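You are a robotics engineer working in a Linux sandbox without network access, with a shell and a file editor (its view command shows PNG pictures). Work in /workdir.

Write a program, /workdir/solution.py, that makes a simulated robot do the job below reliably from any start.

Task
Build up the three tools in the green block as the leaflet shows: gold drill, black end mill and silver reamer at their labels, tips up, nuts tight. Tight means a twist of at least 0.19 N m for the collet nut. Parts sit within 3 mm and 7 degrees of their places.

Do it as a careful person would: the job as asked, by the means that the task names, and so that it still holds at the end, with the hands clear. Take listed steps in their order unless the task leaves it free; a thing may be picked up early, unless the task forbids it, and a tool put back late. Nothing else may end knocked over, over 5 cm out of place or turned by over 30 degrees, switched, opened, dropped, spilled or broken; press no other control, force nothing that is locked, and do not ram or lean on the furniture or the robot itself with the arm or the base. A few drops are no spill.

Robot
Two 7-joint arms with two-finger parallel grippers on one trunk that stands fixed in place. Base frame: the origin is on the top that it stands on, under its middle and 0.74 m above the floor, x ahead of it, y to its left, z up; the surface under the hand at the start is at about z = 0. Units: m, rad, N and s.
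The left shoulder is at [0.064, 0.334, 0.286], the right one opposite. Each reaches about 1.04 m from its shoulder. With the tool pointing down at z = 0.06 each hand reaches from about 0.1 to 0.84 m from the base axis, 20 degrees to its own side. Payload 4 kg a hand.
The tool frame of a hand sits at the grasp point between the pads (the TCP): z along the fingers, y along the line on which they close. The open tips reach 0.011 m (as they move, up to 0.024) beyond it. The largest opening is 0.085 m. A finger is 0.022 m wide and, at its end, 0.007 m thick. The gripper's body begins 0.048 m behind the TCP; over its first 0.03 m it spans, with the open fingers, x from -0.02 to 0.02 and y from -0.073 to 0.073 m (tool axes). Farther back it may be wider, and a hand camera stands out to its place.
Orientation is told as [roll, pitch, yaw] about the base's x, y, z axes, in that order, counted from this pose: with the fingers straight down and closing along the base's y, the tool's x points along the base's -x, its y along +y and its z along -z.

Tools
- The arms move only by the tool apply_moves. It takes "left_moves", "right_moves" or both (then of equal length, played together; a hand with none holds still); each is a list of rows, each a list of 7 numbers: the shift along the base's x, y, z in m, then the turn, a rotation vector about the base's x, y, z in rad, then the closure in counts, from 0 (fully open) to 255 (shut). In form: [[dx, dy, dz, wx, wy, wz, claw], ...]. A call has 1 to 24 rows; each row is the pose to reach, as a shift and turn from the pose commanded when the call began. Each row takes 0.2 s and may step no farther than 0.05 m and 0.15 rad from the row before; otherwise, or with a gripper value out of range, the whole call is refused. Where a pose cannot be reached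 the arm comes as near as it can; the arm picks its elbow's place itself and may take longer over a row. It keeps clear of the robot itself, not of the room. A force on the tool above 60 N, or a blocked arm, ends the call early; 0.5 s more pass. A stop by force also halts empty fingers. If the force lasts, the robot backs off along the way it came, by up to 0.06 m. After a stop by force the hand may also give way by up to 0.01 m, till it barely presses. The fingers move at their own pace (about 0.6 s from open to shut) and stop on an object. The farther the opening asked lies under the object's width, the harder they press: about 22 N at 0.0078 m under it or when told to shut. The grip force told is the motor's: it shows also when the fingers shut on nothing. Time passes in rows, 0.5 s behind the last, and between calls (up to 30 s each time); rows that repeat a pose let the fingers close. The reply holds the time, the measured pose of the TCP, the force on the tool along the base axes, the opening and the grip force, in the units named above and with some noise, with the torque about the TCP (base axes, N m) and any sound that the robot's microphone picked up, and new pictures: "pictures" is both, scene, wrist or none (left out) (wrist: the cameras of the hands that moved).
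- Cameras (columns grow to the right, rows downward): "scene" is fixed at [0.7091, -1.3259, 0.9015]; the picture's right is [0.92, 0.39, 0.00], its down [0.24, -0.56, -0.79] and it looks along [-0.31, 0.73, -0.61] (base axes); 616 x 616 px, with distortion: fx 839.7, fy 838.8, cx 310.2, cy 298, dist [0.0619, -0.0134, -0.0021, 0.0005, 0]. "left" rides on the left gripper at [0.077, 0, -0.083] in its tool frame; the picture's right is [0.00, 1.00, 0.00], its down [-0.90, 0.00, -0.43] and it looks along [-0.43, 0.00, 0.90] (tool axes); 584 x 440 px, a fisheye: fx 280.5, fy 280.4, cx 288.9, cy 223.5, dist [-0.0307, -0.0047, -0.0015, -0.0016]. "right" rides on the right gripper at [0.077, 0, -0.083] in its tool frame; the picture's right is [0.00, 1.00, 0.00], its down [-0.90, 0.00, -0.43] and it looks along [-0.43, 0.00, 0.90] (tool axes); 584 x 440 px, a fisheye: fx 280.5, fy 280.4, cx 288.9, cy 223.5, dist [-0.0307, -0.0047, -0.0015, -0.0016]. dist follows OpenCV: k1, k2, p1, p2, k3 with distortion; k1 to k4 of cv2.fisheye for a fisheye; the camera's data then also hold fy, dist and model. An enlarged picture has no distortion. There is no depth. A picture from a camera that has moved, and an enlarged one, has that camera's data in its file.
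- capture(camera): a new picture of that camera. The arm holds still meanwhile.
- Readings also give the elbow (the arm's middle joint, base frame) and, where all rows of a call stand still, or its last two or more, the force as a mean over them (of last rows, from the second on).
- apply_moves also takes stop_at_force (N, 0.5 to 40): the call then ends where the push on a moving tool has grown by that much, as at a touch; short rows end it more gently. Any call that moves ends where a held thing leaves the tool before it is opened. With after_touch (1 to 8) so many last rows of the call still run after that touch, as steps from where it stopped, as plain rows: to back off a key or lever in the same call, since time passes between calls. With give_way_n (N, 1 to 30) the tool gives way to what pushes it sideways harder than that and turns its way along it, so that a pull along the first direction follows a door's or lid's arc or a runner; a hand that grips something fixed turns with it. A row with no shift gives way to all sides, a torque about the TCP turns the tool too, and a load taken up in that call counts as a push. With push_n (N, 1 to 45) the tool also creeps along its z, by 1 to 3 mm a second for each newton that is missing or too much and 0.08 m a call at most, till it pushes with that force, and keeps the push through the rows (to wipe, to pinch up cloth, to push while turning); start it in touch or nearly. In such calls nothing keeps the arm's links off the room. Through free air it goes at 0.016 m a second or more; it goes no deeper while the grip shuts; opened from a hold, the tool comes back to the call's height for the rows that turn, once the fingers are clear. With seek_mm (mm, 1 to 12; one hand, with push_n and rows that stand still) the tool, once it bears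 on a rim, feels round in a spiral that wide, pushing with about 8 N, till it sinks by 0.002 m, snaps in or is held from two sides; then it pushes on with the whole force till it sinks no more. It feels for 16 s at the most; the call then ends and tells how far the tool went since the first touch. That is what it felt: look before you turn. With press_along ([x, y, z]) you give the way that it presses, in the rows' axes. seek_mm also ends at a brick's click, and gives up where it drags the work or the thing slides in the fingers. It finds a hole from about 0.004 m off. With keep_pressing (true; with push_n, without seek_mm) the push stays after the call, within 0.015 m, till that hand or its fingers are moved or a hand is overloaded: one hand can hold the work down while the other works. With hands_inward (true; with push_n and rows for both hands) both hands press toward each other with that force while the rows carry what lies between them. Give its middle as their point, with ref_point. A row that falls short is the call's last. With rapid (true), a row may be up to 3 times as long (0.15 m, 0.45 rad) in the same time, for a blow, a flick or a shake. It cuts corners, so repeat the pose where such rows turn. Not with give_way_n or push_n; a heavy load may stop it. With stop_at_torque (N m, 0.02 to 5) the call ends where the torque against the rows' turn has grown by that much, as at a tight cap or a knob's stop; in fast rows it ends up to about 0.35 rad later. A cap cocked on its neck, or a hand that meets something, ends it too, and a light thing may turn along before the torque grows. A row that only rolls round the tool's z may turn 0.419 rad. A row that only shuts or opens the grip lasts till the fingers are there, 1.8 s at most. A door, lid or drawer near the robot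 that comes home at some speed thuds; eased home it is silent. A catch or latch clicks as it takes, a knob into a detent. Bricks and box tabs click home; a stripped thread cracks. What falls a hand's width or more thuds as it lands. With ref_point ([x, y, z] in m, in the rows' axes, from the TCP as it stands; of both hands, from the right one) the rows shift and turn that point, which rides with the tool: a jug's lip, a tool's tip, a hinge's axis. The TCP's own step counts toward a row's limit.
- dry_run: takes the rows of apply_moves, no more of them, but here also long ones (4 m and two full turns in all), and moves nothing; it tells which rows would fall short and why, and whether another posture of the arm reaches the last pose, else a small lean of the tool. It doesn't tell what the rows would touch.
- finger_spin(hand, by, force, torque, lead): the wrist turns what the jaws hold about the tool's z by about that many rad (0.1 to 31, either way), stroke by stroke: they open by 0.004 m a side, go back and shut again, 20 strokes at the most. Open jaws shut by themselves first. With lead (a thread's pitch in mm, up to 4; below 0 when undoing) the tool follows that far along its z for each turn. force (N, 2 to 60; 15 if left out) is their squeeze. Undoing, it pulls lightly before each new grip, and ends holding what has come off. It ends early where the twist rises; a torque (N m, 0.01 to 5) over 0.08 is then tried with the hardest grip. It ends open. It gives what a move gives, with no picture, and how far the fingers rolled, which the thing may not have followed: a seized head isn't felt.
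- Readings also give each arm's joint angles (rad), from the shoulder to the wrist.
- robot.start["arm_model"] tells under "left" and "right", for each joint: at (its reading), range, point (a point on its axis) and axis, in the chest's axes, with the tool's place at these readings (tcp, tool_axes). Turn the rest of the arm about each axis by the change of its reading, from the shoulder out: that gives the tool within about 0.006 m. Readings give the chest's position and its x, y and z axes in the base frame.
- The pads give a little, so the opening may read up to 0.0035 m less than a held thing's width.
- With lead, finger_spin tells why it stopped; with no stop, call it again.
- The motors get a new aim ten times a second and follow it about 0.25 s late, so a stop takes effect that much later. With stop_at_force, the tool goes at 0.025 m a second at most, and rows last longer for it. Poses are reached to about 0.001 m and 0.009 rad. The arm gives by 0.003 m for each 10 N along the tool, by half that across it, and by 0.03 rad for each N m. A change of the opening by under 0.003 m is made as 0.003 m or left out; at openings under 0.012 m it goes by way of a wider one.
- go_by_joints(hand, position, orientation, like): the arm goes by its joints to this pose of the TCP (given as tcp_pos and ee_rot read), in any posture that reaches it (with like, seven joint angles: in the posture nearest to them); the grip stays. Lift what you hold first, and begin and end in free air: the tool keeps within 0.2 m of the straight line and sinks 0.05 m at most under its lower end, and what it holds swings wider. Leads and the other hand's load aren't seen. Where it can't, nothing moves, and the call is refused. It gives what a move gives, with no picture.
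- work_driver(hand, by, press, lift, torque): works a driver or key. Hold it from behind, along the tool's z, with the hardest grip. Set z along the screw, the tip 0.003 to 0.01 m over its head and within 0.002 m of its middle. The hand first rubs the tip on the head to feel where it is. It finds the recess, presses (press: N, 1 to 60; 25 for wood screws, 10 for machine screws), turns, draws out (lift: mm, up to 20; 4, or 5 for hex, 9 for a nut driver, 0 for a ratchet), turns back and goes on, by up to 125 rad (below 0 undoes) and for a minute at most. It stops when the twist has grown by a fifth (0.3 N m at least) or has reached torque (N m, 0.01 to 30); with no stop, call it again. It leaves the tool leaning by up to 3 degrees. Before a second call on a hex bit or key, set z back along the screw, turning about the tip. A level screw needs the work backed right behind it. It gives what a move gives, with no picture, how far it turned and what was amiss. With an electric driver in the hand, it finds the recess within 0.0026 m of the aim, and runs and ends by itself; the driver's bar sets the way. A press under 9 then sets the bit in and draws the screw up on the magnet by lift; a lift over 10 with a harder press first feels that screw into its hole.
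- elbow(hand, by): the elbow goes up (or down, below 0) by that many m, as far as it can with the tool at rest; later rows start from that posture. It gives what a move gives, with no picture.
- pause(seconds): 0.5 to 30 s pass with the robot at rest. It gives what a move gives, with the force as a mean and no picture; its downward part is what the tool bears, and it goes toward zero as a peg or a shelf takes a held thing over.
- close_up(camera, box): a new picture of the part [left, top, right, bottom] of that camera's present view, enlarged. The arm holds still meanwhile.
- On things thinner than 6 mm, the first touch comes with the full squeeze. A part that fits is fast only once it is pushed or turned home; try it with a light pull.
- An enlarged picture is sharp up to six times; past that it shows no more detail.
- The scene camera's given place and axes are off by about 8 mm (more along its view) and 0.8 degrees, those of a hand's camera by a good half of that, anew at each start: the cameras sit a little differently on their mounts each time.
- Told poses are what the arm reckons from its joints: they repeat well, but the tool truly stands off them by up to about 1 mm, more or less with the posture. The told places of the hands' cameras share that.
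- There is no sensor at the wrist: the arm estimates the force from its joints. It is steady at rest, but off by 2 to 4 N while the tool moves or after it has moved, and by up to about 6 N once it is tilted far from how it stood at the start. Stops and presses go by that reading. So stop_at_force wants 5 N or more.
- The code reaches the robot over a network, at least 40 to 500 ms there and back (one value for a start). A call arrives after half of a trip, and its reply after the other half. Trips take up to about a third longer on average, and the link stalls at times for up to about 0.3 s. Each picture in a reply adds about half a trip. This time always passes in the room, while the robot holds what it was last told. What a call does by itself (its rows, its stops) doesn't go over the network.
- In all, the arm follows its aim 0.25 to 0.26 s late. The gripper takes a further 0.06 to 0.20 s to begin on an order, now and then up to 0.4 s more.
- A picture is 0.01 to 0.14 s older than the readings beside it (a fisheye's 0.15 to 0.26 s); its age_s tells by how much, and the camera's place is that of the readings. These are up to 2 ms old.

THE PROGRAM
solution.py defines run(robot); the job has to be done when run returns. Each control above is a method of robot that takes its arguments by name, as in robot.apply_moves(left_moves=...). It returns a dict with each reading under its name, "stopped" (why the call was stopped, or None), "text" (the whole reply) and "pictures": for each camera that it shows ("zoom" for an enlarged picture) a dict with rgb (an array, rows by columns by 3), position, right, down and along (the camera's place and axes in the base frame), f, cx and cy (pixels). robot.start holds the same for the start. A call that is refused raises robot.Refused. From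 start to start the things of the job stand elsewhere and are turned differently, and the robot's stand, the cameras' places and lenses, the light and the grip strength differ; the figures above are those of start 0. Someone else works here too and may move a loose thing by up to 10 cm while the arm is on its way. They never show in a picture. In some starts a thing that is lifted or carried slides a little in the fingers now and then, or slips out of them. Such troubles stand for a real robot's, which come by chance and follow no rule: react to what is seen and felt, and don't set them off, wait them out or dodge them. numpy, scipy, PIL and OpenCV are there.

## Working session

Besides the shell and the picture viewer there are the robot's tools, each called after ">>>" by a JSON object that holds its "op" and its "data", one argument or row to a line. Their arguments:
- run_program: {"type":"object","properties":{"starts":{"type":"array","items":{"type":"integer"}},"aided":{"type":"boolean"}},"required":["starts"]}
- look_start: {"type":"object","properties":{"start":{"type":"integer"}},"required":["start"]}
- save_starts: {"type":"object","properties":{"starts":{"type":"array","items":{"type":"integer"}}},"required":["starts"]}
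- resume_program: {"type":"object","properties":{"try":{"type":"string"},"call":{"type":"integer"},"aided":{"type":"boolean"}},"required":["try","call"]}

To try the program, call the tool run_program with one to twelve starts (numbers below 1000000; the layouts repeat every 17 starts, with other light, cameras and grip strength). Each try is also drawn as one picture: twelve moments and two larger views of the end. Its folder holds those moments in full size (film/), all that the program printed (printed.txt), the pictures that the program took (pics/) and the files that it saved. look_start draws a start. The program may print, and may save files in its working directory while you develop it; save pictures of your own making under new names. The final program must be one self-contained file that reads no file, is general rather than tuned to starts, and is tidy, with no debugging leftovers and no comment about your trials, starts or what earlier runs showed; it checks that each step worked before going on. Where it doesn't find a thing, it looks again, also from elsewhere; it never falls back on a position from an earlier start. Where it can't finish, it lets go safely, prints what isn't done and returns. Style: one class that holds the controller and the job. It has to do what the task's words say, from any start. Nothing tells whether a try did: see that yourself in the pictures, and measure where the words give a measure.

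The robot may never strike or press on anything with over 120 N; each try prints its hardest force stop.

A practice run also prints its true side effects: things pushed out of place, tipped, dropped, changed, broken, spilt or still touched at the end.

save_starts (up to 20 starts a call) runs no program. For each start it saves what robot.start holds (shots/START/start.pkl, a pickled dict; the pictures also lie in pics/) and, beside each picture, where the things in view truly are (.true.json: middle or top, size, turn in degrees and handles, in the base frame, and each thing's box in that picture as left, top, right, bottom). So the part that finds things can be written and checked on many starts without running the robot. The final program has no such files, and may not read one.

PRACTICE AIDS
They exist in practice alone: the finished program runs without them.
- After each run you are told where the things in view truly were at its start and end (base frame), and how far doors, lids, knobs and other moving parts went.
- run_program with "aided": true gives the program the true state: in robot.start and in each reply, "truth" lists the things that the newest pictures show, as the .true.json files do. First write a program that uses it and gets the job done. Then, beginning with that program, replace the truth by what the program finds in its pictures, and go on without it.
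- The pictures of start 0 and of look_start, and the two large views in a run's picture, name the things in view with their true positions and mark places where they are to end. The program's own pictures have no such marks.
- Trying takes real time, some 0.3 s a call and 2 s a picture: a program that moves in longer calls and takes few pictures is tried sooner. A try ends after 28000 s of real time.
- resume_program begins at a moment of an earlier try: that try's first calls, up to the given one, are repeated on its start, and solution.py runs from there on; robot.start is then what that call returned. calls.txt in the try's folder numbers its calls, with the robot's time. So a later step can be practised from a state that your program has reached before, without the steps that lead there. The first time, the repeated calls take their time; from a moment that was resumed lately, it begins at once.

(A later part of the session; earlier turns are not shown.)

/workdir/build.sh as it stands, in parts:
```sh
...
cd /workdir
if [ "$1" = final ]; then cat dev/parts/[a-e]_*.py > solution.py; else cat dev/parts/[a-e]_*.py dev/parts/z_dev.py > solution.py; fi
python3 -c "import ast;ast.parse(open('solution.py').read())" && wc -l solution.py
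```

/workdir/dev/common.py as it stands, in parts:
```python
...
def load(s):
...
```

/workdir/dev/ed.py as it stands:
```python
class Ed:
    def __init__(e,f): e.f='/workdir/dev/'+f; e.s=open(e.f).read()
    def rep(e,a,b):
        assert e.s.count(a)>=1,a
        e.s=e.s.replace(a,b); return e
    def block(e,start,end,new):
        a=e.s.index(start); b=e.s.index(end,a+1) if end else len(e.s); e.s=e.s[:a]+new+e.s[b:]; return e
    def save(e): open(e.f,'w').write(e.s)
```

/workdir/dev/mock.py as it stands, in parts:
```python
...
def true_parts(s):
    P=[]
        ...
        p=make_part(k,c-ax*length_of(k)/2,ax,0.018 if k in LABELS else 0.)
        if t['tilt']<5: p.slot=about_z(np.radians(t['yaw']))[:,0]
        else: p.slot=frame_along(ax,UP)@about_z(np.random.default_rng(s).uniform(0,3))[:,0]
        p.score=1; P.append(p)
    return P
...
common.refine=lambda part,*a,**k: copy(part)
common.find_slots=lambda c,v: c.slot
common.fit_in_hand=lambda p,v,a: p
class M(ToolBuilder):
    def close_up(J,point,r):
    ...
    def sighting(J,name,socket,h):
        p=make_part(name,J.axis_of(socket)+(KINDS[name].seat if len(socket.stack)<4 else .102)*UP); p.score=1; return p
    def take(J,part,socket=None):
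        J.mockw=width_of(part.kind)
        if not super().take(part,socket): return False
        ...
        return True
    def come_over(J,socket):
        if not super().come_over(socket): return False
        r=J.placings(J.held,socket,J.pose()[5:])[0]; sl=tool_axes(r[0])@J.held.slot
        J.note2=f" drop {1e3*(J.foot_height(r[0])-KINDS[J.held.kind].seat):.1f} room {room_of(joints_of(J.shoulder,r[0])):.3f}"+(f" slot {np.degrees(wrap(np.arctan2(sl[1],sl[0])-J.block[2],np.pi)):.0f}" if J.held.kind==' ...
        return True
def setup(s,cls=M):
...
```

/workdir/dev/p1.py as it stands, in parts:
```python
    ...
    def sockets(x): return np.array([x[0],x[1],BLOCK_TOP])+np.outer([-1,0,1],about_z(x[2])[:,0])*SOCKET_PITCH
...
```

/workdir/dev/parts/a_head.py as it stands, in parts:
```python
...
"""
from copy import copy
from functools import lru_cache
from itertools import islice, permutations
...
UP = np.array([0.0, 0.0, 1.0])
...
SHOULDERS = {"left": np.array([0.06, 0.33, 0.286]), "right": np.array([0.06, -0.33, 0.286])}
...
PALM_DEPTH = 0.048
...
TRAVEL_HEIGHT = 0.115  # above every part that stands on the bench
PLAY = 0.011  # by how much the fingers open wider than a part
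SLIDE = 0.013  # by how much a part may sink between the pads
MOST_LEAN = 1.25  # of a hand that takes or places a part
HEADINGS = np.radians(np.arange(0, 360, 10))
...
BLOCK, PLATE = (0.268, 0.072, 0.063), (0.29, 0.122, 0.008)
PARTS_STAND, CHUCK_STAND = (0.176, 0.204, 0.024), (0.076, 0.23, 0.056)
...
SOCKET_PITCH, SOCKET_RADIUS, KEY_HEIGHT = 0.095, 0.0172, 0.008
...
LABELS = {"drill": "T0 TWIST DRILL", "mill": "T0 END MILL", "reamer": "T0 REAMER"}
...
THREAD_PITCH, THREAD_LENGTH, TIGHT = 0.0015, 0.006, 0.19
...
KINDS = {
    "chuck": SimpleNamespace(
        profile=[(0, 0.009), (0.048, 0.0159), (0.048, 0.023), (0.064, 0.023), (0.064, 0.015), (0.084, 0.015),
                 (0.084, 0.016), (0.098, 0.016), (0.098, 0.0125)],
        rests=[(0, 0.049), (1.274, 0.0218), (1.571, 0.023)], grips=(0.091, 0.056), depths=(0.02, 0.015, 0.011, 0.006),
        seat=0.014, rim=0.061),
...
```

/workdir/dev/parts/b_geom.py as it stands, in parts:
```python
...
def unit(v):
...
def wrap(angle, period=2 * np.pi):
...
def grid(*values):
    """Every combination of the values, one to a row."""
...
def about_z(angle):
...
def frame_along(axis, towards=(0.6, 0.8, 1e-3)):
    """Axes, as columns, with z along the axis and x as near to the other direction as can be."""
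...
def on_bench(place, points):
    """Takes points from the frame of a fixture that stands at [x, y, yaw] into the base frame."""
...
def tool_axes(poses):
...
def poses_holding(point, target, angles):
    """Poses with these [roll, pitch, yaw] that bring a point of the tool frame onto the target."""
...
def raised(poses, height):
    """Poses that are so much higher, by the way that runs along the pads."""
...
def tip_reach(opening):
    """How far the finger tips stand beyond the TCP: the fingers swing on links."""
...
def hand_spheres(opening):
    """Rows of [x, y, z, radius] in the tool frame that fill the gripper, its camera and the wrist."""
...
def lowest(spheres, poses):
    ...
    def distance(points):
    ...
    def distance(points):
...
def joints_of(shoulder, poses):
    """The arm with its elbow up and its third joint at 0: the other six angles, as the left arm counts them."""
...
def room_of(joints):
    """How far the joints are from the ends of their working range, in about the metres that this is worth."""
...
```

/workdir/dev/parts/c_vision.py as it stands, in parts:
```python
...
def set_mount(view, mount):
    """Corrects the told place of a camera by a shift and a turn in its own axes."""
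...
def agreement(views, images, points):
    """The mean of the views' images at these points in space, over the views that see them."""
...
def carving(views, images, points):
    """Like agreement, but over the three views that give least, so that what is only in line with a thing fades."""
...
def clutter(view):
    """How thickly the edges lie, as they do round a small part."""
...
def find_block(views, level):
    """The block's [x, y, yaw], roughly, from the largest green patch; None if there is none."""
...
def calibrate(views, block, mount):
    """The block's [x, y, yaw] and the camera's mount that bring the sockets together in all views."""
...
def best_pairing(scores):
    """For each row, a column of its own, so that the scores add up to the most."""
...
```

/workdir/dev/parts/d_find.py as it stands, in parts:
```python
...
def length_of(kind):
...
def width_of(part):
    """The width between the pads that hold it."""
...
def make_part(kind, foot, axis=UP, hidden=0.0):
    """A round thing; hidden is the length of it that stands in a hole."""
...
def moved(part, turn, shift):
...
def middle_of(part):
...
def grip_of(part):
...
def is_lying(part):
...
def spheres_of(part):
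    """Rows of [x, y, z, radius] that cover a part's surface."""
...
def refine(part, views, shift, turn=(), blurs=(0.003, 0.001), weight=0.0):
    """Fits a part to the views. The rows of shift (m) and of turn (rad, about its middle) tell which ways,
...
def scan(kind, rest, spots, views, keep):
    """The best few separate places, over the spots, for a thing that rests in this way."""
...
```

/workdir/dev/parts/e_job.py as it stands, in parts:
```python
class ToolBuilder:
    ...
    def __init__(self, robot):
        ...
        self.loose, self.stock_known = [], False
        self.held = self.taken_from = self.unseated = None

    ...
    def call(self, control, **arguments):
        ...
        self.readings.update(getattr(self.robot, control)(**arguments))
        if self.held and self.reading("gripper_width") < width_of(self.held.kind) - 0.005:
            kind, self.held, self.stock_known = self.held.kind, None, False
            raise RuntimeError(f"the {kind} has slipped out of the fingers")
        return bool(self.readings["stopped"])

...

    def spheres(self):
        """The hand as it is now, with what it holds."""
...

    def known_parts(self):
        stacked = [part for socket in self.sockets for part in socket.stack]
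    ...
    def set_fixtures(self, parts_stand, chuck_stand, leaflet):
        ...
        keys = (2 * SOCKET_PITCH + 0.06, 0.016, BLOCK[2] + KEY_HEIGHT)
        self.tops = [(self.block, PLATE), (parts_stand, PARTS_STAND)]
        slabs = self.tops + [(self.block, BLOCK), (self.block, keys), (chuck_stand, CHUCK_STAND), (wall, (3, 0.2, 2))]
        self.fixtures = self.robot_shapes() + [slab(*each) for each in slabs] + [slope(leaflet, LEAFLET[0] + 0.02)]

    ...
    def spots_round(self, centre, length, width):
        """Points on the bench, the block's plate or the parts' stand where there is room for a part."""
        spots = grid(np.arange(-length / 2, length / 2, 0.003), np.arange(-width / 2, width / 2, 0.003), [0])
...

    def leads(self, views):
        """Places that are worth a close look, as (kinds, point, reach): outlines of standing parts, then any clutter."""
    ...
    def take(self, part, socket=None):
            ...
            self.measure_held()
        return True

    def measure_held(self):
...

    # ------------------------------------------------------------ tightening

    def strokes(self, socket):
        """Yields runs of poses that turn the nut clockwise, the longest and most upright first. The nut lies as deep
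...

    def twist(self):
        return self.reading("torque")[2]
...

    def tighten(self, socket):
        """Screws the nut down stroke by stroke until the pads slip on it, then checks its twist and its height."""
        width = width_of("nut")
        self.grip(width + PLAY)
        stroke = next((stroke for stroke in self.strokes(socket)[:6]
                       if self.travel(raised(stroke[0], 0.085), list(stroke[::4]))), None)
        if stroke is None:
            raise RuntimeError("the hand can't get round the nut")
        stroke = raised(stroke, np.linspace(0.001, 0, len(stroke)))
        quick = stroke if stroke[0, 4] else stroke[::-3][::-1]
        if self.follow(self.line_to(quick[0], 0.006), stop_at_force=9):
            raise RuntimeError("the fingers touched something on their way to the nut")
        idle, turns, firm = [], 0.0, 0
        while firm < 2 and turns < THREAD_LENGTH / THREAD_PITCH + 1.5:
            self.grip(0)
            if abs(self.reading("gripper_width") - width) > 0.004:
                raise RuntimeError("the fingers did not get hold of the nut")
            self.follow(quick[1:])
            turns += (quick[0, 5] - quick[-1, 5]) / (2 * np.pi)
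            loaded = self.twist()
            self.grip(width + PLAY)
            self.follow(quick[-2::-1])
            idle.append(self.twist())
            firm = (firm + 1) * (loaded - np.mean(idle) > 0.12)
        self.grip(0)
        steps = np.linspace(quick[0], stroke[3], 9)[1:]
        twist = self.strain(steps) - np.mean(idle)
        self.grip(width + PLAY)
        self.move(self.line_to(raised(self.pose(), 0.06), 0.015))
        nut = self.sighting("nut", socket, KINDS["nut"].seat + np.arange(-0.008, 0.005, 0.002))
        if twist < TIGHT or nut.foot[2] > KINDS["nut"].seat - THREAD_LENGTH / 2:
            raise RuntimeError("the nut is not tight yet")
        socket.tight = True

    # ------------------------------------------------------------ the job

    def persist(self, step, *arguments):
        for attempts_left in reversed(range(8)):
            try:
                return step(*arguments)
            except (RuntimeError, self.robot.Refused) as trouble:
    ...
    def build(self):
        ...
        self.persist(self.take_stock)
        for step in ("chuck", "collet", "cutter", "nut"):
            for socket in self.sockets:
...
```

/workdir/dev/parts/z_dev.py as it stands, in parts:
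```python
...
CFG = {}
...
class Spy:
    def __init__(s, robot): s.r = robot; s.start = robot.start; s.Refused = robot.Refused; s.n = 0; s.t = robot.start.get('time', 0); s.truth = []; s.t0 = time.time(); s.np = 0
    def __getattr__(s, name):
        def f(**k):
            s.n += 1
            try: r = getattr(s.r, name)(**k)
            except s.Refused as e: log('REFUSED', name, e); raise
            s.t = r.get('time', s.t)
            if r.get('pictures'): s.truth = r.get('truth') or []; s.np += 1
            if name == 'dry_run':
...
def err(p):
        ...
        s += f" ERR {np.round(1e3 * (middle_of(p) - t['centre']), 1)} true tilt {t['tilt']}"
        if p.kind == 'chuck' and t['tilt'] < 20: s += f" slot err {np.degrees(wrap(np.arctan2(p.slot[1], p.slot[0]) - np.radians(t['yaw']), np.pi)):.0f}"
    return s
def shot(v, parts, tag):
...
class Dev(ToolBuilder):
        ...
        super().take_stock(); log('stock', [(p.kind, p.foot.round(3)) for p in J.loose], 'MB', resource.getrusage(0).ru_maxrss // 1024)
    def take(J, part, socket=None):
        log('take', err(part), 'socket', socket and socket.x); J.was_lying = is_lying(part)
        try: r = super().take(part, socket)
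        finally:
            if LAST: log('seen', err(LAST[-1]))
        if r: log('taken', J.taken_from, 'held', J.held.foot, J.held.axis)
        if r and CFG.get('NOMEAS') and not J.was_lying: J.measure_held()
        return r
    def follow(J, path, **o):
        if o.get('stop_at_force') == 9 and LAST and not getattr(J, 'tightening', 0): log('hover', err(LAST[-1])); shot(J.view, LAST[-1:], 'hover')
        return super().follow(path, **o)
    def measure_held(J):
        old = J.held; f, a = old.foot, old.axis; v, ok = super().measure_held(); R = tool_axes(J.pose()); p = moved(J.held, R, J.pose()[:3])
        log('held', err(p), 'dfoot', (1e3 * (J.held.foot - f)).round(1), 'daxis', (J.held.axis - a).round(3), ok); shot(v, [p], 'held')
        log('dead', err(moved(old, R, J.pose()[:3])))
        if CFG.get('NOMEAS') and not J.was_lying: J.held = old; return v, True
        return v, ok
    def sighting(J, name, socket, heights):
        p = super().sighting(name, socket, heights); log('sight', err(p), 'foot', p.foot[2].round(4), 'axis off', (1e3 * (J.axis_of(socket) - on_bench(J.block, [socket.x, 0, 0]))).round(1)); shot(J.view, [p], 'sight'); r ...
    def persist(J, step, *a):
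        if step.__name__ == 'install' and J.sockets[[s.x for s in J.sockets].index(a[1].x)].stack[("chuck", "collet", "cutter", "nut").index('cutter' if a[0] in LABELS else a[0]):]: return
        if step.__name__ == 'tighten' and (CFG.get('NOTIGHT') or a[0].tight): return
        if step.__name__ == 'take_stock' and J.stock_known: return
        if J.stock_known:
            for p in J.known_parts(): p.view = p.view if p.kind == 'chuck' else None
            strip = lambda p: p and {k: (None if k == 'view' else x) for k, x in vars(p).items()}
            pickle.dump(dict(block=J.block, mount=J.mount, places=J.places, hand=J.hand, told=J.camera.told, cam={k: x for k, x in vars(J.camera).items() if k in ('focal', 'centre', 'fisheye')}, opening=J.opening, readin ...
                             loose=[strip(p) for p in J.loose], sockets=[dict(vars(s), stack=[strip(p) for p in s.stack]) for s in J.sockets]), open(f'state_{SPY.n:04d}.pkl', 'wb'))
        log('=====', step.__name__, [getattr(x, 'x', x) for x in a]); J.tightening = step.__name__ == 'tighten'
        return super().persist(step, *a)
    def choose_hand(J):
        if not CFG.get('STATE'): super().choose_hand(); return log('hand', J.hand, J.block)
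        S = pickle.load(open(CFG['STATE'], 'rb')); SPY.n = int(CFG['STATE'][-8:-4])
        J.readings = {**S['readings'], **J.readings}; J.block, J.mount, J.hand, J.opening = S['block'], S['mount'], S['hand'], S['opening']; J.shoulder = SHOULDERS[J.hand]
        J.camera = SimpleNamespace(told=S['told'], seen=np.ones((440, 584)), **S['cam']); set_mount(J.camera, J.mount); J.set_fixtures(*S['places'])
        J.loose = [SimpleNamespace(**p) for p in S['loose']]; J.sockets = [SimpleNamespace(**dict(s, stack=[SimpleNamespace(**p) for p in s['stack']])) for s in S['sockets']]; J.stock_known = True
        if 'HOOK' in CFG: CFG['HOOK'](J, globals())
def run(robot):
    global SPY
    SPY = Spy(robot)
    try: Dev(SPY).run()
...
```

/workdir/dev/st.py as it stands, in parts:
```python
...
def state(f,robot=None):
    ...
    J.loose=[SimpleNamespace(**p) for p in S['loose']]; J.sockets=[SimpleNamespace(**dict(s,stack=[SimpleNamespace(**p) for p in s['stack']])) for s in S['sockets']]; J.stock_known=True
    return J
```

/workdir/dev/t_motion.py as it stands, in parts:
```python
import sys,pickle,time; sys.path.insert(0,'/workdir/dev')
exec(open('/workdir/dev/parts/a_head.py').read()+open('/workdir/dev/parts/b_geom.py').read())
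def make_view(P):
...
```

```bash
cd /workdir/dev; python3 - <<'E'
from ed import Ed
e=Ed('parts/e_job.py')
e.rep("self.held = self.taken_from = self.unseated = None","self.held = self.taken_from = self.unseated = self.lost = None")
e.rep('''        if self.held and self.reading("gripper_width") < width_of(self.held.kind) - 0.005:
            kind, self.held, self.stock_known = self.held.kind, None, False
            raise RuntimeError(f"the {kind} has slipped out of the fingers")
''','''        if self.held and self.reading("gripper_width") < 0.55 * width_of(self.held):
            self.lost = moved(self.held, tool_axes(self.pose()), self.pose()[:3])
            self.held, self.stock_known = None, False
            raise RuntimeError(f"the {self.lost.kind} has slipped out of the fingers")
''')
e.block("    def spheres(self):","    def known_parts",'''    def close_on(self, part):
        self.grip(0)
        if abs(self.reading("gripper_width") - width_of(part)) > max(0.004, 0.17 * width_of(part)):
            self.grip(width_of(part) + PLAY)
            raise RuntimeError(f"the fingers did not get hold of the {part.kind}")

    def spheres(self):
        """The hand as it is now, with what it holds, even if that has slid."""
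        if not self.held:
            return hand_spheres(self.opening)
        slid = moved(self.held, np.eye(3), -SLIDE * UP @ tool_axes(self.pose()))
        return np.vstack([hand_spheres(width_of(self.held)), spheres_of(self.held), spheres_of(slid)[:12]])

''')
e.rep('''        self.tops = [(self.block, PLATE), (parts_stand, PARTS_STAND)]
        slabs = self.tops + [(self.block, BLOCK), (self.block, keys), (chuck_stand, CHUCK_STAND), (wall, (3, 0.2, 2))]
''','''        slabs = [(self.block, PLATE), (parts_stand, PARTS_STAND), (self.block, BLOCK), (chuck_stand, CHUCK_STAND),
                 (self.block, keys), (wall, (3, 0.2, 2))]
        self.tops = slabs[:4 if self.lost else 2]
''')
e.rep('"""Points on the bench, the block\'s plate or the parts\' stand where there is room for a part."""','"""Points on the bench, and on the fixtures\' tops, where there is room for a part."""')
e.block("    def leads(self, views):","    def strokes(",'''    def leads(self, views, former):
        """Places that are worth a close look, as (kinds, point, reach): where parts were before, then outlines of
        standing parts, then any clutter."""
        yield from (([part.kind], middle_of(part), 0.012) for part in former)
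        busy, weak = [clutter(view) for view in views], []
        for kind in self.wanted(KINDS):
            rest, spots = KINDS[kind].rests[0], self.spots_round(self.block, 1.25, 0.6)
            spots = spots[spots[:, 2] == PARTS_STAND[2]] if kind in LABELS else spots
            spots = spots[np.argsort(-agreement(views, busy, spots + rest[1] * UP))[:15000]]
            for part in sorted(scan(kind, rest, spots, views, 8), key=lambda part: -part.score):
                if part.score > 0.3:
                    yield [kind], middle_of(part), 0.012
                else:
                    weak.append(part)
        weak.sort(key=lambda part: -part.score)
        spots = self.spots_round(self.block, 1.15, 0.54) + 0.015 * UP
        thickness = carving(views, busy, spots) - 10 * np.maximum(0.012 - np.min(
            [distance(spots) for distance in self.obstacles()], axis=0), 0)
        for index in range(8):
            spot = spots[thickness.argmax()]
            thickness[np.linalg.norm(spots - spot, axis=1) < 0.035] = 0
            yield list(KINDS), spot, 0.036
            yield from [([part.kind], middle_of(part), 0.012) for part in weak[index:index + 1]]

    def wanted(self, kinds):
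        """Those of the kinds that are missing; one of the missing cutters stands for them all."""
        cutters = [kind for kind in self.missing() if kind in LABELS] * any(kind in LABELS for kind in kinds)
        return [kind for kind in KINDS if kind in cutters[:1] or kind in self.missing() and kind in set(kinds) - {*LABELS}]

    def inspect(self, kinds, point, reach):
        """Takes a close look for a part of these kinds near the point, and notes it down if it is there.
        A part that lies, or that does not show clearly, has to show from a second side too."""
        wanted = self.wanted(kinds)
        if not wanted or min(distance(point) for distance in self.obstacles()) < 0.003:
            return
        views, spots = [], self.spots_round(point, 2 * reach, 2 * reach)
        while len(views) < 3 and (view := self.look_at(point, 0.05 + reach, earlier=views)):
            views.append(view)
            fits = [part for kind in wanted for rest in KINDS[kind].rests for part in scan(kind, rest, spots, views, 3)]
            fits = [settle(part, views) for part in sorted(fits, key=lambda part: -part.score)[:4]]
            part = max(fits, key=lambda part: part.score, default=None)
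            if not part or part.score < 0.2 and (reach > 0.02 or len(views) > 1):
                return
            needed = 0.33 + 0.12 * (part.kind in LABELS) + (len(views) == 1) * (1 if is_lying(part) else 0.1)
            if part.score > needed:
                part.colours = colour_of(part, view)
                return self.loose.append(part)
            point = middle_of(part)
            spots = np.vstack([spots, self.spots_round(point, 0.03, 0.03)])

    def take_stock(self):
        """Finds the fixtures and all parts that are not yet in the block, each time from somewhat other places."""
        for socket in self.sockets * bool(self.lost):
            if self.due(socket) == self.lost.kind and np.linalg.norm((self.lost.foot - self.axis_of(socket))[:2]) < 0.03:
                self.lost.foot, self.stock_known = -UP, True
                return self.check_seat(socket)
        former, self.loose = self.loose, []
        for shift in ((0, 0), (0.06, -0.06), (-0.06, 0.05)):
            wide, close = self.survey(shift)
            if not self.mount.any():
                rough = find_block(wide, 0.55)
                self.block, self.mount = calibrate(wide + close, self.block if rough is None else rough, self.mount)
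                set_mount(self.camera, self.mount)
            self.map_fixtures(wide)
            if not self.sockets[0].cutter:
                self.block, self.mount = calibrate(wide + close + self.read_labels(), self.block, self.mount)
            del close
            for lead in self.leads(wide, former):
                self.inspect(*lead)
                if not self.missing():
                    self.name_cutters()
                    self.stock_known, self.lost = True, None
                    return
        raise RuntimeError("can't find: " + ", ".join(self.missing()))

    def name_cutters(self):
        cutters = [part for part in self.loose if part.kind in LABELS]
        placed = [part.kind for part in self.known_parts()[len(self.loose):]]
        kinds = [kind for kind in LABELS if kind not in placed]
        if cutters:
            scores = np.array([[cutter.colours[kind] for kind in kinds] for cutter in cutters])
            for cutter, column in zip(cutters, best_pairing(scores)):
                cutter.kind = kinds[column]

    # ------------------------------------------------------------ taking and placing

    def due(self, socket):
        """The kind of part that goes next into the socket."""
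        return ("chuck", "collet", socket.cutter, "nut", None)[len(socket.stack)]

    def axis_of(self, socket):
        """Where the socket's axis meets the bench: by the last part that was put in."""
        return socket.stack[-1].foot * [1, 1, 0] if socket.stack else on_bench(self.block, [socket.x, 0, 0])

    def placings(self, held, socket, headings):
        """For each heading: the pose in which to let go of the held part, the pose above that to come by,
        and the clearance between the two."""
        kind, width = KINDS[held.kind], width_of(held)
        lean = [np.arctan2(held.axis[1], -held.axis[2]), np.arcsin(held.axis[0])]
        seated = poses_holding(held.foot, self.axis_of(socket) + kind.seat * UP,
                               np.c_[np.tile(lean, (len(headings), 1)), headings])
        spheres = np.unique(np.vstack([hand_spheres(width), hand_spheres(width + PLAY)]), axis=0)
        drop = max(kind.rim + 0.001 - lowest(spheres, seated[0]), 0)
        top = max([TRAVEL_HEIGHT] + [part.foot[2] + length_of(part.kind) for part in socket.stack])
        rise = top + SLIDE + 0.01 - kind.seat
        gaps = self.clearance_above(raised(seated, drop), rise - drop, spheres, [*socket.stack, self.unseated])
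        return raised(seated, drop), raised(seated, rise), gaps - (drop > 0.018 or held.grip != kind.grips[0])

    def rest_for(self, kind, lean):
        """The most upright rest in which a hand that leans so over a part can put it down, and what that costs."""
        rests = np.array([rest for rest in KINDS[kind].rests if rest[0] or kind not in LABELS])
        tilts = np.abs(np.abs(lean)[..., None] - rests[:, 0])
        costs = rests[:, 0] + tilts / 2 + 10 * np.maximum(tilts - 0.9, 0)
        return rests[costs.argmin(-1)], costs.min(-1)

    def grasps(self, part, socket=None):
        """Yields (cost, pose of the grasp, pose above it), the best first; with a socket, only such as let the part
        be placed there. The pads lie along the part; the hand may lean over it and come from any side."""
        kind, spheres = KINDS[part.kind], hand_spheres(width_of(part) + PLAY)
        choices = grid(kind.depths, HEADINGS - np.pi, HEADINGS)
        turns = frame_along(part.axis, UP if is_lying(part) else (1, 0, 0))
        turns = turns @ Rotation.from_euler("yz", choices[:, 1:]).as_matrix()
        depth, lean, _ = choices.T
        overlap = depth * np.abs(np.sin(lean)) + 0.011 * np.abs(np.cos(lean))
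        usable = (turns[:, 2, 2] > np.cos(MOST_LEAN)) & (np.abs(turns[:, 2, 1]) < 0.6) & (overlap > 0.003)
        usable &= (np.abs(lean) < MOST_LEAN) & (part.grip == kind.grips[0]) | (not socket)
        (depth, lean, _), turns = choices[usable].T, turns[usable]
        if not usable.any():
            return
        points = np.outer(tip_reach(width_of(part)) - depth, UP)
        poses = poses_holding(points, grip_of(part), Rotation.from_matrix(turns).as_euler("xyz"))
        joints, tilts = joints_of(self.shoulder, poses), np.arccos(turns[:, 2, 2].clip(-1, 1))
        room = room_of(joints)
        costs = np.maximum(np.abs(lean), tilts) if socket else tilts / 2 + self.rest_for(part.kind, lean)[1]
        costs += 30 * (kind.depths[0] - depth) + 0.5 * np.abs(turns[:, 2, 1]) - 5 * np.minimum(room, 0.04)
        costs += 0.02 * np.abs(joints[:, 5] - self.joints()[5])
        order = np.flatnonzero(room > 0)[np.argsort(costs[room > 0])]
        rises = max(TRAVEL_HEIGHT, spheres_of(part)[:, 2].max() + 0.012) - lowest(spheres, poses)

        @lru_cache(maxsize=None)
        def can_place(reach, lean):
            held = copy(part)
            held.axis = np.array([np.sin(lean), 0, -np.cos(lean)])
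            held.foot = reach * UP - part.grip * held.axis
            return self.placings(held, socket, self.block[2] + HEADINGS)[2].max() > 0.004

        for first in range(0, len(order), 110):
            batch = order[first:first + 110]
            gaps = self.clearance_above(poses[batch], np.maximum(rises[batch], self.lift_of(part)), spheres, [part])
            found = [(costs[index] - 25 * min(gap, 0.012), poses[index], raised(poses[index], rises[index]))
                     for index, gap in zip(batch, gaps)
                     if gap > 0.001 and (not socket or can_place(points[index, 2], lean[index]))]
            yield from sorted(found, key=lambda grasp: grasp[0])

    def lift_of(self, part):
        """How far a part must be lifted to clear the things on the bench."""
        return max(TRAVEL_HEIGHT + SLIDE + 0.01 - spheres_of(part)[:, 2].min(), 0.05)

    def take(self, part, socket=None):
        """Comes over the part, makes sure of where it is now, grips it and lifts it; tells whether it was in reach."""
        self.grip(width_of(part) + PLAY)
        for _ in range(3):
            grasp = next((grasp for _, grasp, above in islice(self.grasps(part, socket), 0, 24, 3)
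                          if self.travel(above, [grasp])), None)
            if grasp is None:
                return False
            view = self.close_up(middle_of(part), 0.035 + length_of(part.kind) / 3)
            turns = [0.06 * UP] * is_lying(part)
            seen = settle(refine(part, [view], 0.003 * np.eye(3)[:2], turns, (0.006, 0.003)), [view])
            if seen.score < 0.22:
                self.stock_known, self.unseated = False, None
                raise RuntimeError(f"the {part.kind} is no longer where it was")
            shift, turn = grip_of(seen) - grip_of(part), np.linalg.norm(seen.axis - part.axis)
            vars(part).update(vars(seen))
            if np.linalg.norm(shift) < 0.004 and turn < 0.05:
                break
        grasp = grasp + np.r_[shift, 0, 0, 0]
        self.move(self.line_to(raised(grasp, self.pose()[2] - grasp[2])))
        if self.follow(self.line_to(grasp, 0.006), stop_at_force=9):
            raise RuntimeError(f"the fingers touched something on their way to the {part.kind}")
        self.close_on(part)
        pose, axes = self.pose(), tool_axes(self.pose())
        self.held, self.taken_from = moved(part, axes.T, -pose[:3] @ axes), pose
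        self.held.foot[1], self.held.hidden = 0.0, 0.0
        self.held.axis = unit(self.held.axis * [1, 0, 1])
        self.loose, self.unseated = [other for other in self.loose if other is not part], None
        self.move(self.line_to(raised(pose, self.lift_of(part)), 0.015))
        return True

    def set_down(self, socket):
        """Puts the held part down in the open, as upright as the hand can, and turned so that it is easy to take."""
        lean, choices = np.arctan2(self.held.axis[0], -self.held.axis[2]), []
        (tilt, height), _ = self.rest_for(self.held.kind, lean)
        spots = self.spots_round(on_bench(self.block, [0, -0.03, 0]), 0.8, 0.28)
        spots = spots[spots[:, 2] == 0][::23] + height * UP
        angles = grid([0], [lean - np.copysign(tilt, lean)], HEADINGS[::3])
        poses = poses_holding(middle_of(self.held), spots[:, None], angles + 0 * spots[:, None])
        merits = np.minimum(np.min([distance(spots) for distance in self.obstacles()], axis=0), 0.07)
        merits += np.minimum(room_of(joints_of(self.shoulder, poses)).max(1), 0.04)
        for _ in range(8):
            best = merits.argmax()
            merits[np.linalg.norm(spots - spots[best], axis=1) < 0.05] = -1
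            gaps = self.clearance_above(raised(poses[best], 0.004), 0.15, hand_spheres(width_of(self.held) + PLAY), ())
            for pose, gap in zip(poses[best][gaps > 0.001], gaps[gaps > 0.001]):
                part = moved(self.held, tool_axes(pose), pose[:3])
                part.grip = KINDS[part.kind].grips[is_lying(part)]
                grasp = next(self.grasps(part, socket), None) or next(self.grasps(part), [9])
                choices.append((grasp[0] - 25 * min(gap, 0.012), pose, part))
        for _, pose, part in sorted(choices, key=lambda choice: choice[0])[:12]:
            above = raised(pose, self.lift_of(part))
            if self.travel(above, [pose]):
                self.lower(raised(pose, -0.001))
                self.let_go(above)
                return self.loose.append(part)
        raise RuntimeError(f"there is no room to put the {self.held.kind} down")

    def let_go(self, above):
        opening, self.held = width_of(self.held) + PLAY, None
        self.grip(opening)
        self.move(self.line_to(above, 0.015))

    def come_over(self, socket):
        """Brings the held part upright over the socket; tells whether it got there."""
        if -self.held.axis[2] < np.cos(MOST_LEAN + 0.1):
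            return False
        poses, aboves, gaps = self.placings(self.held, socket, self.block[2] + HEADINGS)
        joints = joints_of(self.shoulder, poses)
        costs = 0.1 * np.abs(joints[:, 5] - self.joints()[5])
        costs -= 25 * np.minimum(gaps, 0.02) + 10 * np.minimum(room_of(joints), 0.04)
        best = [index for index in np.argsort(costs) if gaps[index] > 0.002]
        return any(self.travel(aboves[index], [poses[index]]) for index in best[:12:2])

    def place(self, socket):
        """Lowers the held part into the socket and lets go. Where it meets the rim, it is tried a little aside."""
        name, kind = self.held.kind, KINDS[self.held.kind]
        if socket.stack and name != "nut":
            view = self.close_up(self.axis_of(socket) + kind.rim * UP, 0.05)
            socket.stack[-1] = refine(socket.stack[-1], [view], 0.0007 * np.eye(3)[:2], weight=0.01)
        (release,), (above,), _ = self.placings(self.held, socket, self.pose()[5:])
        foot = (tool_axes(release) @ self.held.foot)[2]
        release = raised(release, -0.002 * (release[2] + foot < kind.seat + 0.0005))
        for step in range(19):
            aside = np.r_[0.0008 * np.sqrt(step) * about_z(2.4 * step)[:, 0], 0, 0, 0]
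            self.move(self.line_to(above + aside))
            self.lower(release + aside)
            if self.pose()[2] + foot < max(kind.rim - 0.004, kind.seat + SLIDE + 0.002):
                if name == "chuck" and self.pose()[2] + foot > kind.seat + 0.003:
                    self.unseated = make_part(name, self.axis_of(socket) + (kind.seat + KEY_HEIGHT) * UP)
                return self.let_go(above + aside)
            self.move(self.line_to(above + aside))
        self.set_down(socket)
        raise RuntimeError(f"the {name} does not go in")

    def sighting(self, name, socket, heights):
        """The part on the socket's axis, with its foot at one of these heights, that two close-ups show best."""
        base = self.axis_of(socket)
        point = base + (KINDS[name].seat + 0.6 * length_of(name)) * UP
        views = [self.close_up(point, 0.06)]
        side = 0.8 * UP - 0.6 * unit((views[0].eye - point) * [1, 1, 0] @ about_z(1.2))
        views += filter(None, [self.look_at(point, 0.06, side, views)])
        fits = [refine(make_part(name, base + z * UP, hidden=round(max(KINDS[name].rim - z, 0), 3)), views,
                       0.0007 * np.eye(3), 0.02 * np.eye(3)[:2], (0.002,), weight=0.01) for z in heights]
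        return max(fits, key=lambda fit: fit.score), views

    def check_seat(self, socket):
        name = self.due(socket)
        kind = KINDS[name]
        rises = [0] if name in LABELS else np.arange(0, min(max(kind.rim - kind.seat, 0.012), 0.02), 0.003)
        part, views = self.sighting(name, socket, np.add(kind.seat, rises))
        self.unseated = None
        if part.score < 0.2:
            self.stock_known = False
            raise RuntimeError(f"the {name} does not show in its place")
        if part.foot[2] > kind.seat + 0.004 or part.axis[2] < np.cos(0.12):
            self.unseated = part
            raise RuntimeError(f"the {name} does not sit right")
        part = make_part(name, middle_of(part) * [1, 1, 0] + kind.seat * UP, hidden=round(max(kind.rim - kind.seat, 0), 3))
        socket.stack.append(refine(part, views, 0.0007 * np.eye(3)[:2], weight=0.01))

    def install(self, socket):
        """Puts in the part that is due; of several, the one that is easiest to take.
        One that lies awkwardly is only put down anew; if it is hemmed in, its neighbour is."""
        name = self.due(socket)
        if not self.held and not (self.unseated and name == "chuck"):
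            parts = [self.unseated] if self.unseated else [part for part in self.loose if part.kind == name]
            part = min(parts, key=lambda part: next(self.grasps(part, socket), [np.inf])[0])
            near = [other for other in self.loose if np.linalg.norm(middle_of(other) - middle_of(part)) < 0.09]
            near.sort(key=lambda other: np.linalg.norm(middle_of(other) - middle_of(part)))
            if not self.take(part, socket) and not any(self.take(other) for other in near):
                self.stock_known = False
                raise RuntimeError(f"the {name} is out of reach")
        if self.held:
            if self.held.kind != name or not self.come_over(socket):
                return self.set_down(socket if self.held.kind == name else None)
            self.place(socket)
        if self.unseated and name == "chuck":
            self.turn_home(socket)
        self.check_seat(socket)

    # ------------------------------------------------------------ turning

''')
e.rep("    # ------------------------------------------------------------ tightening\n\n","") if "# ------------------------------------------------------------ tightening" in e.s else None
e.block("    def strokes(","    def twist(",'''    def come_round(self, socket, part, middle, top):
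        """Brings the open fingers down round a part in the socket, at the height of middle; returns a run of poses,
        as long and as upright as there is room for, that turns it clockwise. The part lies as deep between the pads
        as the top of the tool allows, since they squeeze harder there."""
        self.grip(width_of(part) + PLAY)
        headings, strokes = -0.13 * np.arange(70), []
        for lean in np.radians([0, 10, -10, 20, -20, 30, -30]):
            point = max((top - middle) * np.cos(lean) + 0.005 * abs(np.sin(lean)) + 0.0025 - PALM_DEPTH, 0.003) * UP
            poses = poses_holding(point, self.axis_of(socket) + middle * UP, grid([0], [lean], headings))
            gaps = self.clearance_above(poses, 0.08, self.spheres(), [*socket.stack, part])
            gaps = np.minimum(gaps, room_of(joints_of(self.shoulder, poses)))
            for count in (22, 16, 10, 7):
                least = np.lib.stride_tricks.sliding_window_view(gaps, count).min(1)
                if least.max() > 0.002:
                    strokes.append((abs(lean) - 0.02 * count, poses[least.argmax():][:count]))
        for _, stroke in sorted(strokes, key=lambda item: item[0])[:8]:
            if self.travel(raised(stroke[0], 0.085), list(stroke[::3])):
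                if self.follow(self.line_to(stroke[0], 0.006), stop_at_force=9):
                    raise RuntimeError(f"the fingers touched something on their way to the {part.kind}")
                return stroke
        raise RuntimeError(f"the hand can't get round the {part.kind}")

    def turn_home(self, socket):
        """Presses the chuck onto the keys and turns it, by half a turn at the most, until its slots drop over them."""
        chuck, level = self.unseated, KINDS["chuck"].seat + KEY_HEIGHT
        stroke = self.come_round(socket, chuck, level + chuck.grip, level + length_of("chuck"))
        for index in [*range(0, len(stroke) - 3, 3)] * 5:
            if index == 0:
                self.grip(width_of(chuck) + PLAY)
                self.follow(self.line_to(stroke[0]))
                self.close_on(chuck)
            path = np.linspace(stroke[index], stroke[index + 3], 9)[1:]
            self.follow(raised(path, self.pose()[2] - stroke[0, 2]), push_n=6, press_along=[0, 0, -1])
            if self.pose()[2] < stroke[0, 2] - 0.005:
                break
        self.grip(width_of(chuck) + PLAY)
        self.move(self.line_to(raised(self.pose(), 0.06), 0.015))

''')
e.block("    def tighten(self, socket):",None,'''    def tighten(self, socket):
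        """Screws the nut down stroke by stroke until the pads slip on it, then checks its twist and its height."""
        cutter, nut = socket.stack[2:]
        middle = KINDS["nut"].seat - THREAD_LENGTH + length_of("nut") / 2
        stroke = self.come_round(socket, nut, middle + 0.001, cutter.foot[2] + length_of(cutter.kind))
        stroke = raised(stroke, np.linspace(0, -0.001, len(stroke)))
        quick = stroke if stroke[0, 4] else stroke[::3]
        idle, turns, firm = [], 0.0, 0
        while firm < 2 and turns < THREAD_LENGTH / THREAD_PITCH + 1.5:
            self.close_on(nut)
            self.follow(quick[1:])
            turns += (quick[0, 5] - quick[-1, 5]) / (2 * np.pi)
            loaded = self.twist()
            self.grip(width_of(nut) + PLAY)
            self.follow(quick[-2::-1])
            idle.append(self.twist())
            firm = (firm + 1) * (loaded - np.mean(idle) > 0.12)
        self.grip(0)
        steps = np.linspace(quick[0], stroke[3], 9)[1:]
        twist = self.strain(steps) - np.mean(idle)
        self.grip(width_of(nut) + PLAY)
        self.move(self.line_to(raised(self.pose(), 0.06), 0.015))
        nut, _ = self.sighting("nut", socket, KINDS["nut"].seat + np.arange(-0.009, 0.005, 0.003))
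        if twist < TIGHT or nut.foot[2] > KINDS["nut"].seat - THREAD_LENGTH / 2:
            raise RuntimeError("the nut is not tight yet")
        socket.tight = True

    # ------------------------------------------------------------ the job

    def next_step(self):
        """The first step of the leaflet that is not yet done, or None."""
        if not self.stock_known and not self.held:
            return self.take_stock
        for level in range(4):
            for socket in self.sockets:
                if len(socket.stack) == level:
                    return partial(self.install, socket)
                if level == 3 and not socket.tight:
                    return partial(self.tighten, socket)
        return None

    def build(self):
        self.choose_hand()
        attempts = Counter()
        while step := self.next_step():
            progress = sum(len(socket.stack) + socket.tight for socket in self.sockets)
            attempts[progress] += 1
            if attempts[progress] > 14:
                raise RuntimeError("this step has been tried too often")
            try:
                step()
            except (RuntimeError, self.robot.Refused) as trouble:
                print(f"Once more: {trouble}.")
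                self.back_off()

    def leave(self):
        """Sets down what is still held, where it was taken, and takes the hand clear."""
        if self.held and self.travel(raised(self.taken_from, 0.14)):
            self.lower(self.taken_from)
            self.held = None
        self.back_off()
        self.follow(self.line_to(raised(self.pose(), 0.05)))

    def run(self):
        try:
            self.build()
            print("The three tools are built and their nuts are tight.")
        except (RuntimeError, self.robot.Refused) as trouble:
            print(f"Stopped: {trouble}.")
            for socket in self.sockets:
                left = ["chuck", "collet", "cutter", "nut", "tightening"][len(socket.stack) + socket.tight:]
                print(f"Not done for the {socket.cutter or 'tool'}: {', '.join(left) or 'nothing'}.")
        if self.hand:
            self.leave()


def run(robot):
    ToolBuilder(robot).run()
''')
e.save()
Ed('parts/a_head.py').rep("from copy import copy\nfrom functools import lru_cache","from collections import Counter\nfrom copy import copy\nfrom functools import lru_cache, partial").save()

e=Ed('parts/z_dev.py')
e.rep("            s.n += 1\n","            s.n += 1\n            if s.t > CFG.get('LIMIT', 1600) or s.n > CFG.get('CALLS', 1e9): raise KeyboardInterrupt('dev limit')\n")
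e.rep("log('REFUSED', name, e); raise","log('REFUSED', name, str(e)[:60], *[np.round(k[a], 2) for a in ('position', 'orientation', 'like') if a in k]); raise")
e.rep("        if p.kind == 'chuck' and t['tilt'] < 20: s += f\" slot err {np.degrees(wrap(np.arctan2(p.slot[1], p.slot[0]) - np.radians(t['yaw']), np.pi)):.0f}\"\n","        s += f\" yaw {t['yaw']}\"\n")
e.block("    def take(J, part",None,'''    def take(J, part, socket=None):
        log('take', err(part), 'socket', socket and socket.x); r = super().take(part, socket)
        if r: log('taken', J.taken_from, 'held', J.held.foot, J.held.axis)
        if r and 'DROP' in CFG: CFG['DROP'](J, globals())
        return r
    def follow(J, path, **o):
        if o.get('stop_at_force') == 9 and LAST and not getattr(J, 'turning', 0): log('hover', err(LAST[-1])); shot(J.view, LAST[-1:], 'hover')
        return super().follow(path, **o)
    def come_round(J, *a):
        J.turning = 1
        try: r = super().come_round(*a)
        finally: J.turning = 0
        log('stroke', len(r), r[0], r[-1, 5]); return r
    def lower(J, goal):
        if J.held and SPY.aided:
            p = moved(J.held, tool_axes(J.pose()), J.pose()[:3]); v = J.close_up(middle_of(p), .07); log('dead', err(p)); shot(v, [p], 'held')
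        r = super().lower(goal)
        if J.held: log('lowered', moved(J.held, tool_axes(J.pose()), J.pose()[:3]).foot, r)
        return r
    def sighting(J, name, socket, heights):
        p, V = super().sighting(name, socket, heights); log('sight', err(p), 'foot', p.foot[2].round(4), 'axis off', (1e3 * (J.axis_of(socket) - on_bench(J.block, [socket.x, 0, 0]))).round(1), 'views', [np.arccos(unit(v.eye - middle_of(p))[2]).round(2) for v in V])
        for k, v in enumerate(V): shot(v, [p], f'sight{k}')
        return p, V
    def next_step(J):
        step = super().next_step()
        if J.block is not None and hasattr(J, 'places') and not J.held:
            strip = lambda p: p and dict(vars(p))
            pickle.dump(dict(block=J.block, mount=J.mount, places=J.places, hand=J.hand, told=J.camera.told, cam={k: x for k, x in vars(J.camera).items() if k in ('focal', 'centre', 'fisheye')}, opening=J.opening, readings={k: x for k, x in J.readings.items() if k != 'pictures'},
                             loose=[strip(p) for p in J.loose], sockets=[dict(vars(s), stack=[strip(p) for p in s.stack]) for s in J.sockets], known=J.stock_known, lost=strip(J.lost), unseated=strip(J.unseated)), open(f'state_{SPY.m:04d}.pkl', 'wb'))
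        if step: log('=====', SPY.m, getattr(step, 'func', step).__name__, [(x.x, J.due(x)) for x in getattr(step, 'args', ())])
        if step and 'UNTIL' in CFG and CFG['UNTIL'](J): return None
        return step
    def choose_hand(J):
        if not CFG.get('STATE'): super().choose_hand(); return log('hand', J.hand, J.block)
        S = pickle.load(open(CFG['STATE'], 'rb')); SPY.n = SPY.m = int(CFG['STATE'][-8:-4])
        J.readings = {**S['readings'], **J.readings}; J.block, J.mount, J.hand, J.opening = S['block'], S['mount'], S['hand'], S['opening']; J.shoulder = SHOULDERS[J.hand]
        def part(p):
            if p: p = SimpleNamespace(**p); p.grip = getattr(p, 'grip', KINDS[p.kind].grips[is_lying(p)]); return p
        J.loose = [part(p) for p in S['loose']]; J.sockets = [SimpleNamespace(**dict(s, stack=[part(p) for p in s['stack']])) for s in S['sockets']]; J.stock_known = S.get('known', True); J.lost = part(S.get('lost')); J.unseated = part(S.get('unseated'))
        J.camera = SimpleNamespace(told=S['told'], seen=np.ones((440, 584)), **S['cam']); set_mount(J.camera, J.mount); J.set_fixtures(*S['places'])
        if 'HOOK' in CFG: CFG['HOOK'](J, globals())
def run(robot):
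    global SPY
    SPY = Spy(robot)
    try: Dev(SPY).run()
    except BaseException:
        import traceback; log(traceback.format_exc()); print('CRASH', traceback.format_exc()[-300:])
    print('real', round(time.time() - SPY.t0), 'pics', SPY.np, 'MB', resource.getrusage(0).ru_maxrss // 1024)
''')
e.rep("s.n = 0; s.t =","s.n = s.m = 0; s.aided = 'truth' in robot.start; s.t =")
e.rep("            s.t = r.get('time', s.t)\n","            s.t = r.get('time', s.t); s.m += 1\n")
e.save()

e=Ed('mock.py')
e.block("        if t['tilt']<5: p.slot","        p.score=1; P.append(p)","")
e.block("common.find_slots","class M(","")
e.rep("p.score=1; return p\n    def take","p.score=1; return p,[]\n    def take")
e.rep("J.mockw=width_of(part.kind)","J.mockw=width_of(part)")
e.block("        r=J.placings(J.held,socket","        return True\ndef setup",'''        r=J.placings(J.held,socket,J.pose()[5:])[0]
        J.note2=f" drop {1e3*(moved(J.held,tool_axes(r[0]),r[0,:3]).foot[2]-KINDS[J.held.kind].seat):.1f} room {room_of(joints_of(J.shoulder,r[0])):.3f}"
''')
e.rep("    def come_over(J,socket):","""    def come_round(J,socket,part,*a):
        J.mockw=width_of(part); st=super().come_round(socket,part,*a); J.note2+=f' stroke lean {np.degrees(st[0,4]):.0f} n {len(st)}'; return st
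    def set_down(J,s):
        super().set_down(s); J.note+=f' -> down {middle_of(J.loose[-1]).round(2)} rp {np.degrees(J.pose()[3:5]).round()}'
    def place(J,s):
        super().place(s)
        if not s.stack: J.unseated=make_part('chuck',J.axis_of(s)+.022*UP)
    def come_over(J,socket):""")
e.block("    for step in (\"chuck\"",None,'''    for k in range(40):
        step=J.next_step()
        if not step: break
        t0=time.time(); s0=J.robot.t; J.note=J.note2=''; so=step.args[0]
        try:
            step(); print(f'  {so.x:+.2f}',J.note,J.note2,f'[sim {J.robot.t-s0:.0f} cpu {time.time()-t0:.1f}]')
        except (RuntimeError,Refused) as e:
            print(f'  {so.x:+.2f} FAIL',J.due(so),e,J.note,J.note2); k=J.due(so)
            if k: so.stack.append(make_part(k,J.axis_of(so)+KINDS[k].seat*UP))
            else: so.tight=True
            J.held=None; J.stock_known=True; J.back_off()
    print('  total sim',round(J.robot.t),'calls',J.robot.n,'gos',J.robot.g,flush=True)
''').save()
e=Ed('st.py')
e.rep("    return J","    for p in J.known_parts(): p.grip=getattr(p,'grip',KINDS[p.kind].grips[is_lying(p)])\n    J.lost=S.get('lost') and SimpleNamespace(**S['lost'])\n    return J").save()
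E
cd ..; ./build.sh; cd dev; (python3 mock.py 4 9 3 5 2 1 > /tmp/o1 2>&1 &  python3 mock.py 10 16 7 6 12 13 > /tmp/o2 2>&1; wait); cat /tmp/o1 /tmp/o2 | grep -E "==|FAIL|down|total|Error|line|tilt [1-9]|stroke lean -?[1-9]|n [0-9] |n 10|out of" | cut -c1-220
```

```text
1490 solution.py
== start 4 right
  +0.00  chuck at [ 0.19 -0.11] tilt 0 rp [-0. 10.] lean 10 gap 45.3  drop -0.0 room 0.021 stroke lean -10 n 22 [sim 157 cpu 1.0]
  -0.10  chuck at [ 0.37 -0.25] tilt 0 rp [ -0. -10.] lean -10 gap 47.7  drop -0.0 room 0.001 stroke lean -20 n 16 [sim 126 cpu 0.4]
  File "/workdir/dev/mock.py", line 87, in <module>
  File "/workdir/dev/parts/e_job.py", line 627, in install
    return self.set_down(socket if self.held.kind == name else None)
  File "/workdir/dev/mock.py", line 57, in set_down
    super().set_down(s); J.note+=f' -> down {middle_of(J.loose[-1]).round(2)} rp {np.degrees(J.pose()[3:5]).round()}'
  File "/workdir/dev/parts/e_job.py", line 530, in set_down
  File "/workdir/dev/parts/b_geom.py", line 44, in poses_holding
  File "/workdir/dev/parts/b_geom.py", line 38, in tool_axes
  File "scipy/spatial/transform/_rotation.pyx", line 1428, in scipy.spatial.transform._rotation.Rotation.from_euler
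  File "scipy/spatial/transform/_rotation.pyx", line 541, in scipy.spatial.transform._rotation._format_angles
ValueError: Expected `angles` to be at most 2-dimensional with width equal to number of axes specified, got (543, 12, 3) for shape
== start 10 right
  +0.00  chuck at [ 0.33 -0.12] tilt 0 rp [ 0. -0.] lean -0 gap 31.4  drop -0.0 room 0.026 stroke lean 0 n 22 [sim 154 cpu 1.0]
  -0.10  chuck at [ 0.15 -0.31] tilt 0 rp [ -0. -30.] lean -30 gap 17.0  drop -0.0 room 0.043 stroke lean 0 n 22 [sim 153 cpu 0.8]
  File "/workdir/dev/mock.py", line 87, in <module>
  File "/workdir/dev/parts/e_job.py", line 627, in install
    return self.set_down(socket if self.held.kind == name else None)
  File "/workdir/dev/mock.py", line 57, in set_down
    super().set_down(s); J.note+=f' -> down {middle_of(J.loose[-1]).round(2)} rp {np.degrees(J.pose()[3:5]).round()}'
  File "/workdir/dev/parts/e_job.py", line 530, in set_down
  File "/workdir/dev/parts/b_geom.py", line 44, in poses_holding
  File "/workdir/dev/parts/b_geom.py", line 38, in tool_axes
  File "scipy/spatial/transform/_rotation.pyx", line 1428, in scipy.spatial.transform._rotation.Rotation.from_euler
  File "scipy/spatial/transform/_rotation.pyx", line 541, in scipy.spatial.transform._rotation._format_angles
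ValueError: Expected `angles` to be at most 2-dimensional with width equal to number of axes specified, got (569, 12, 3) for shape
```

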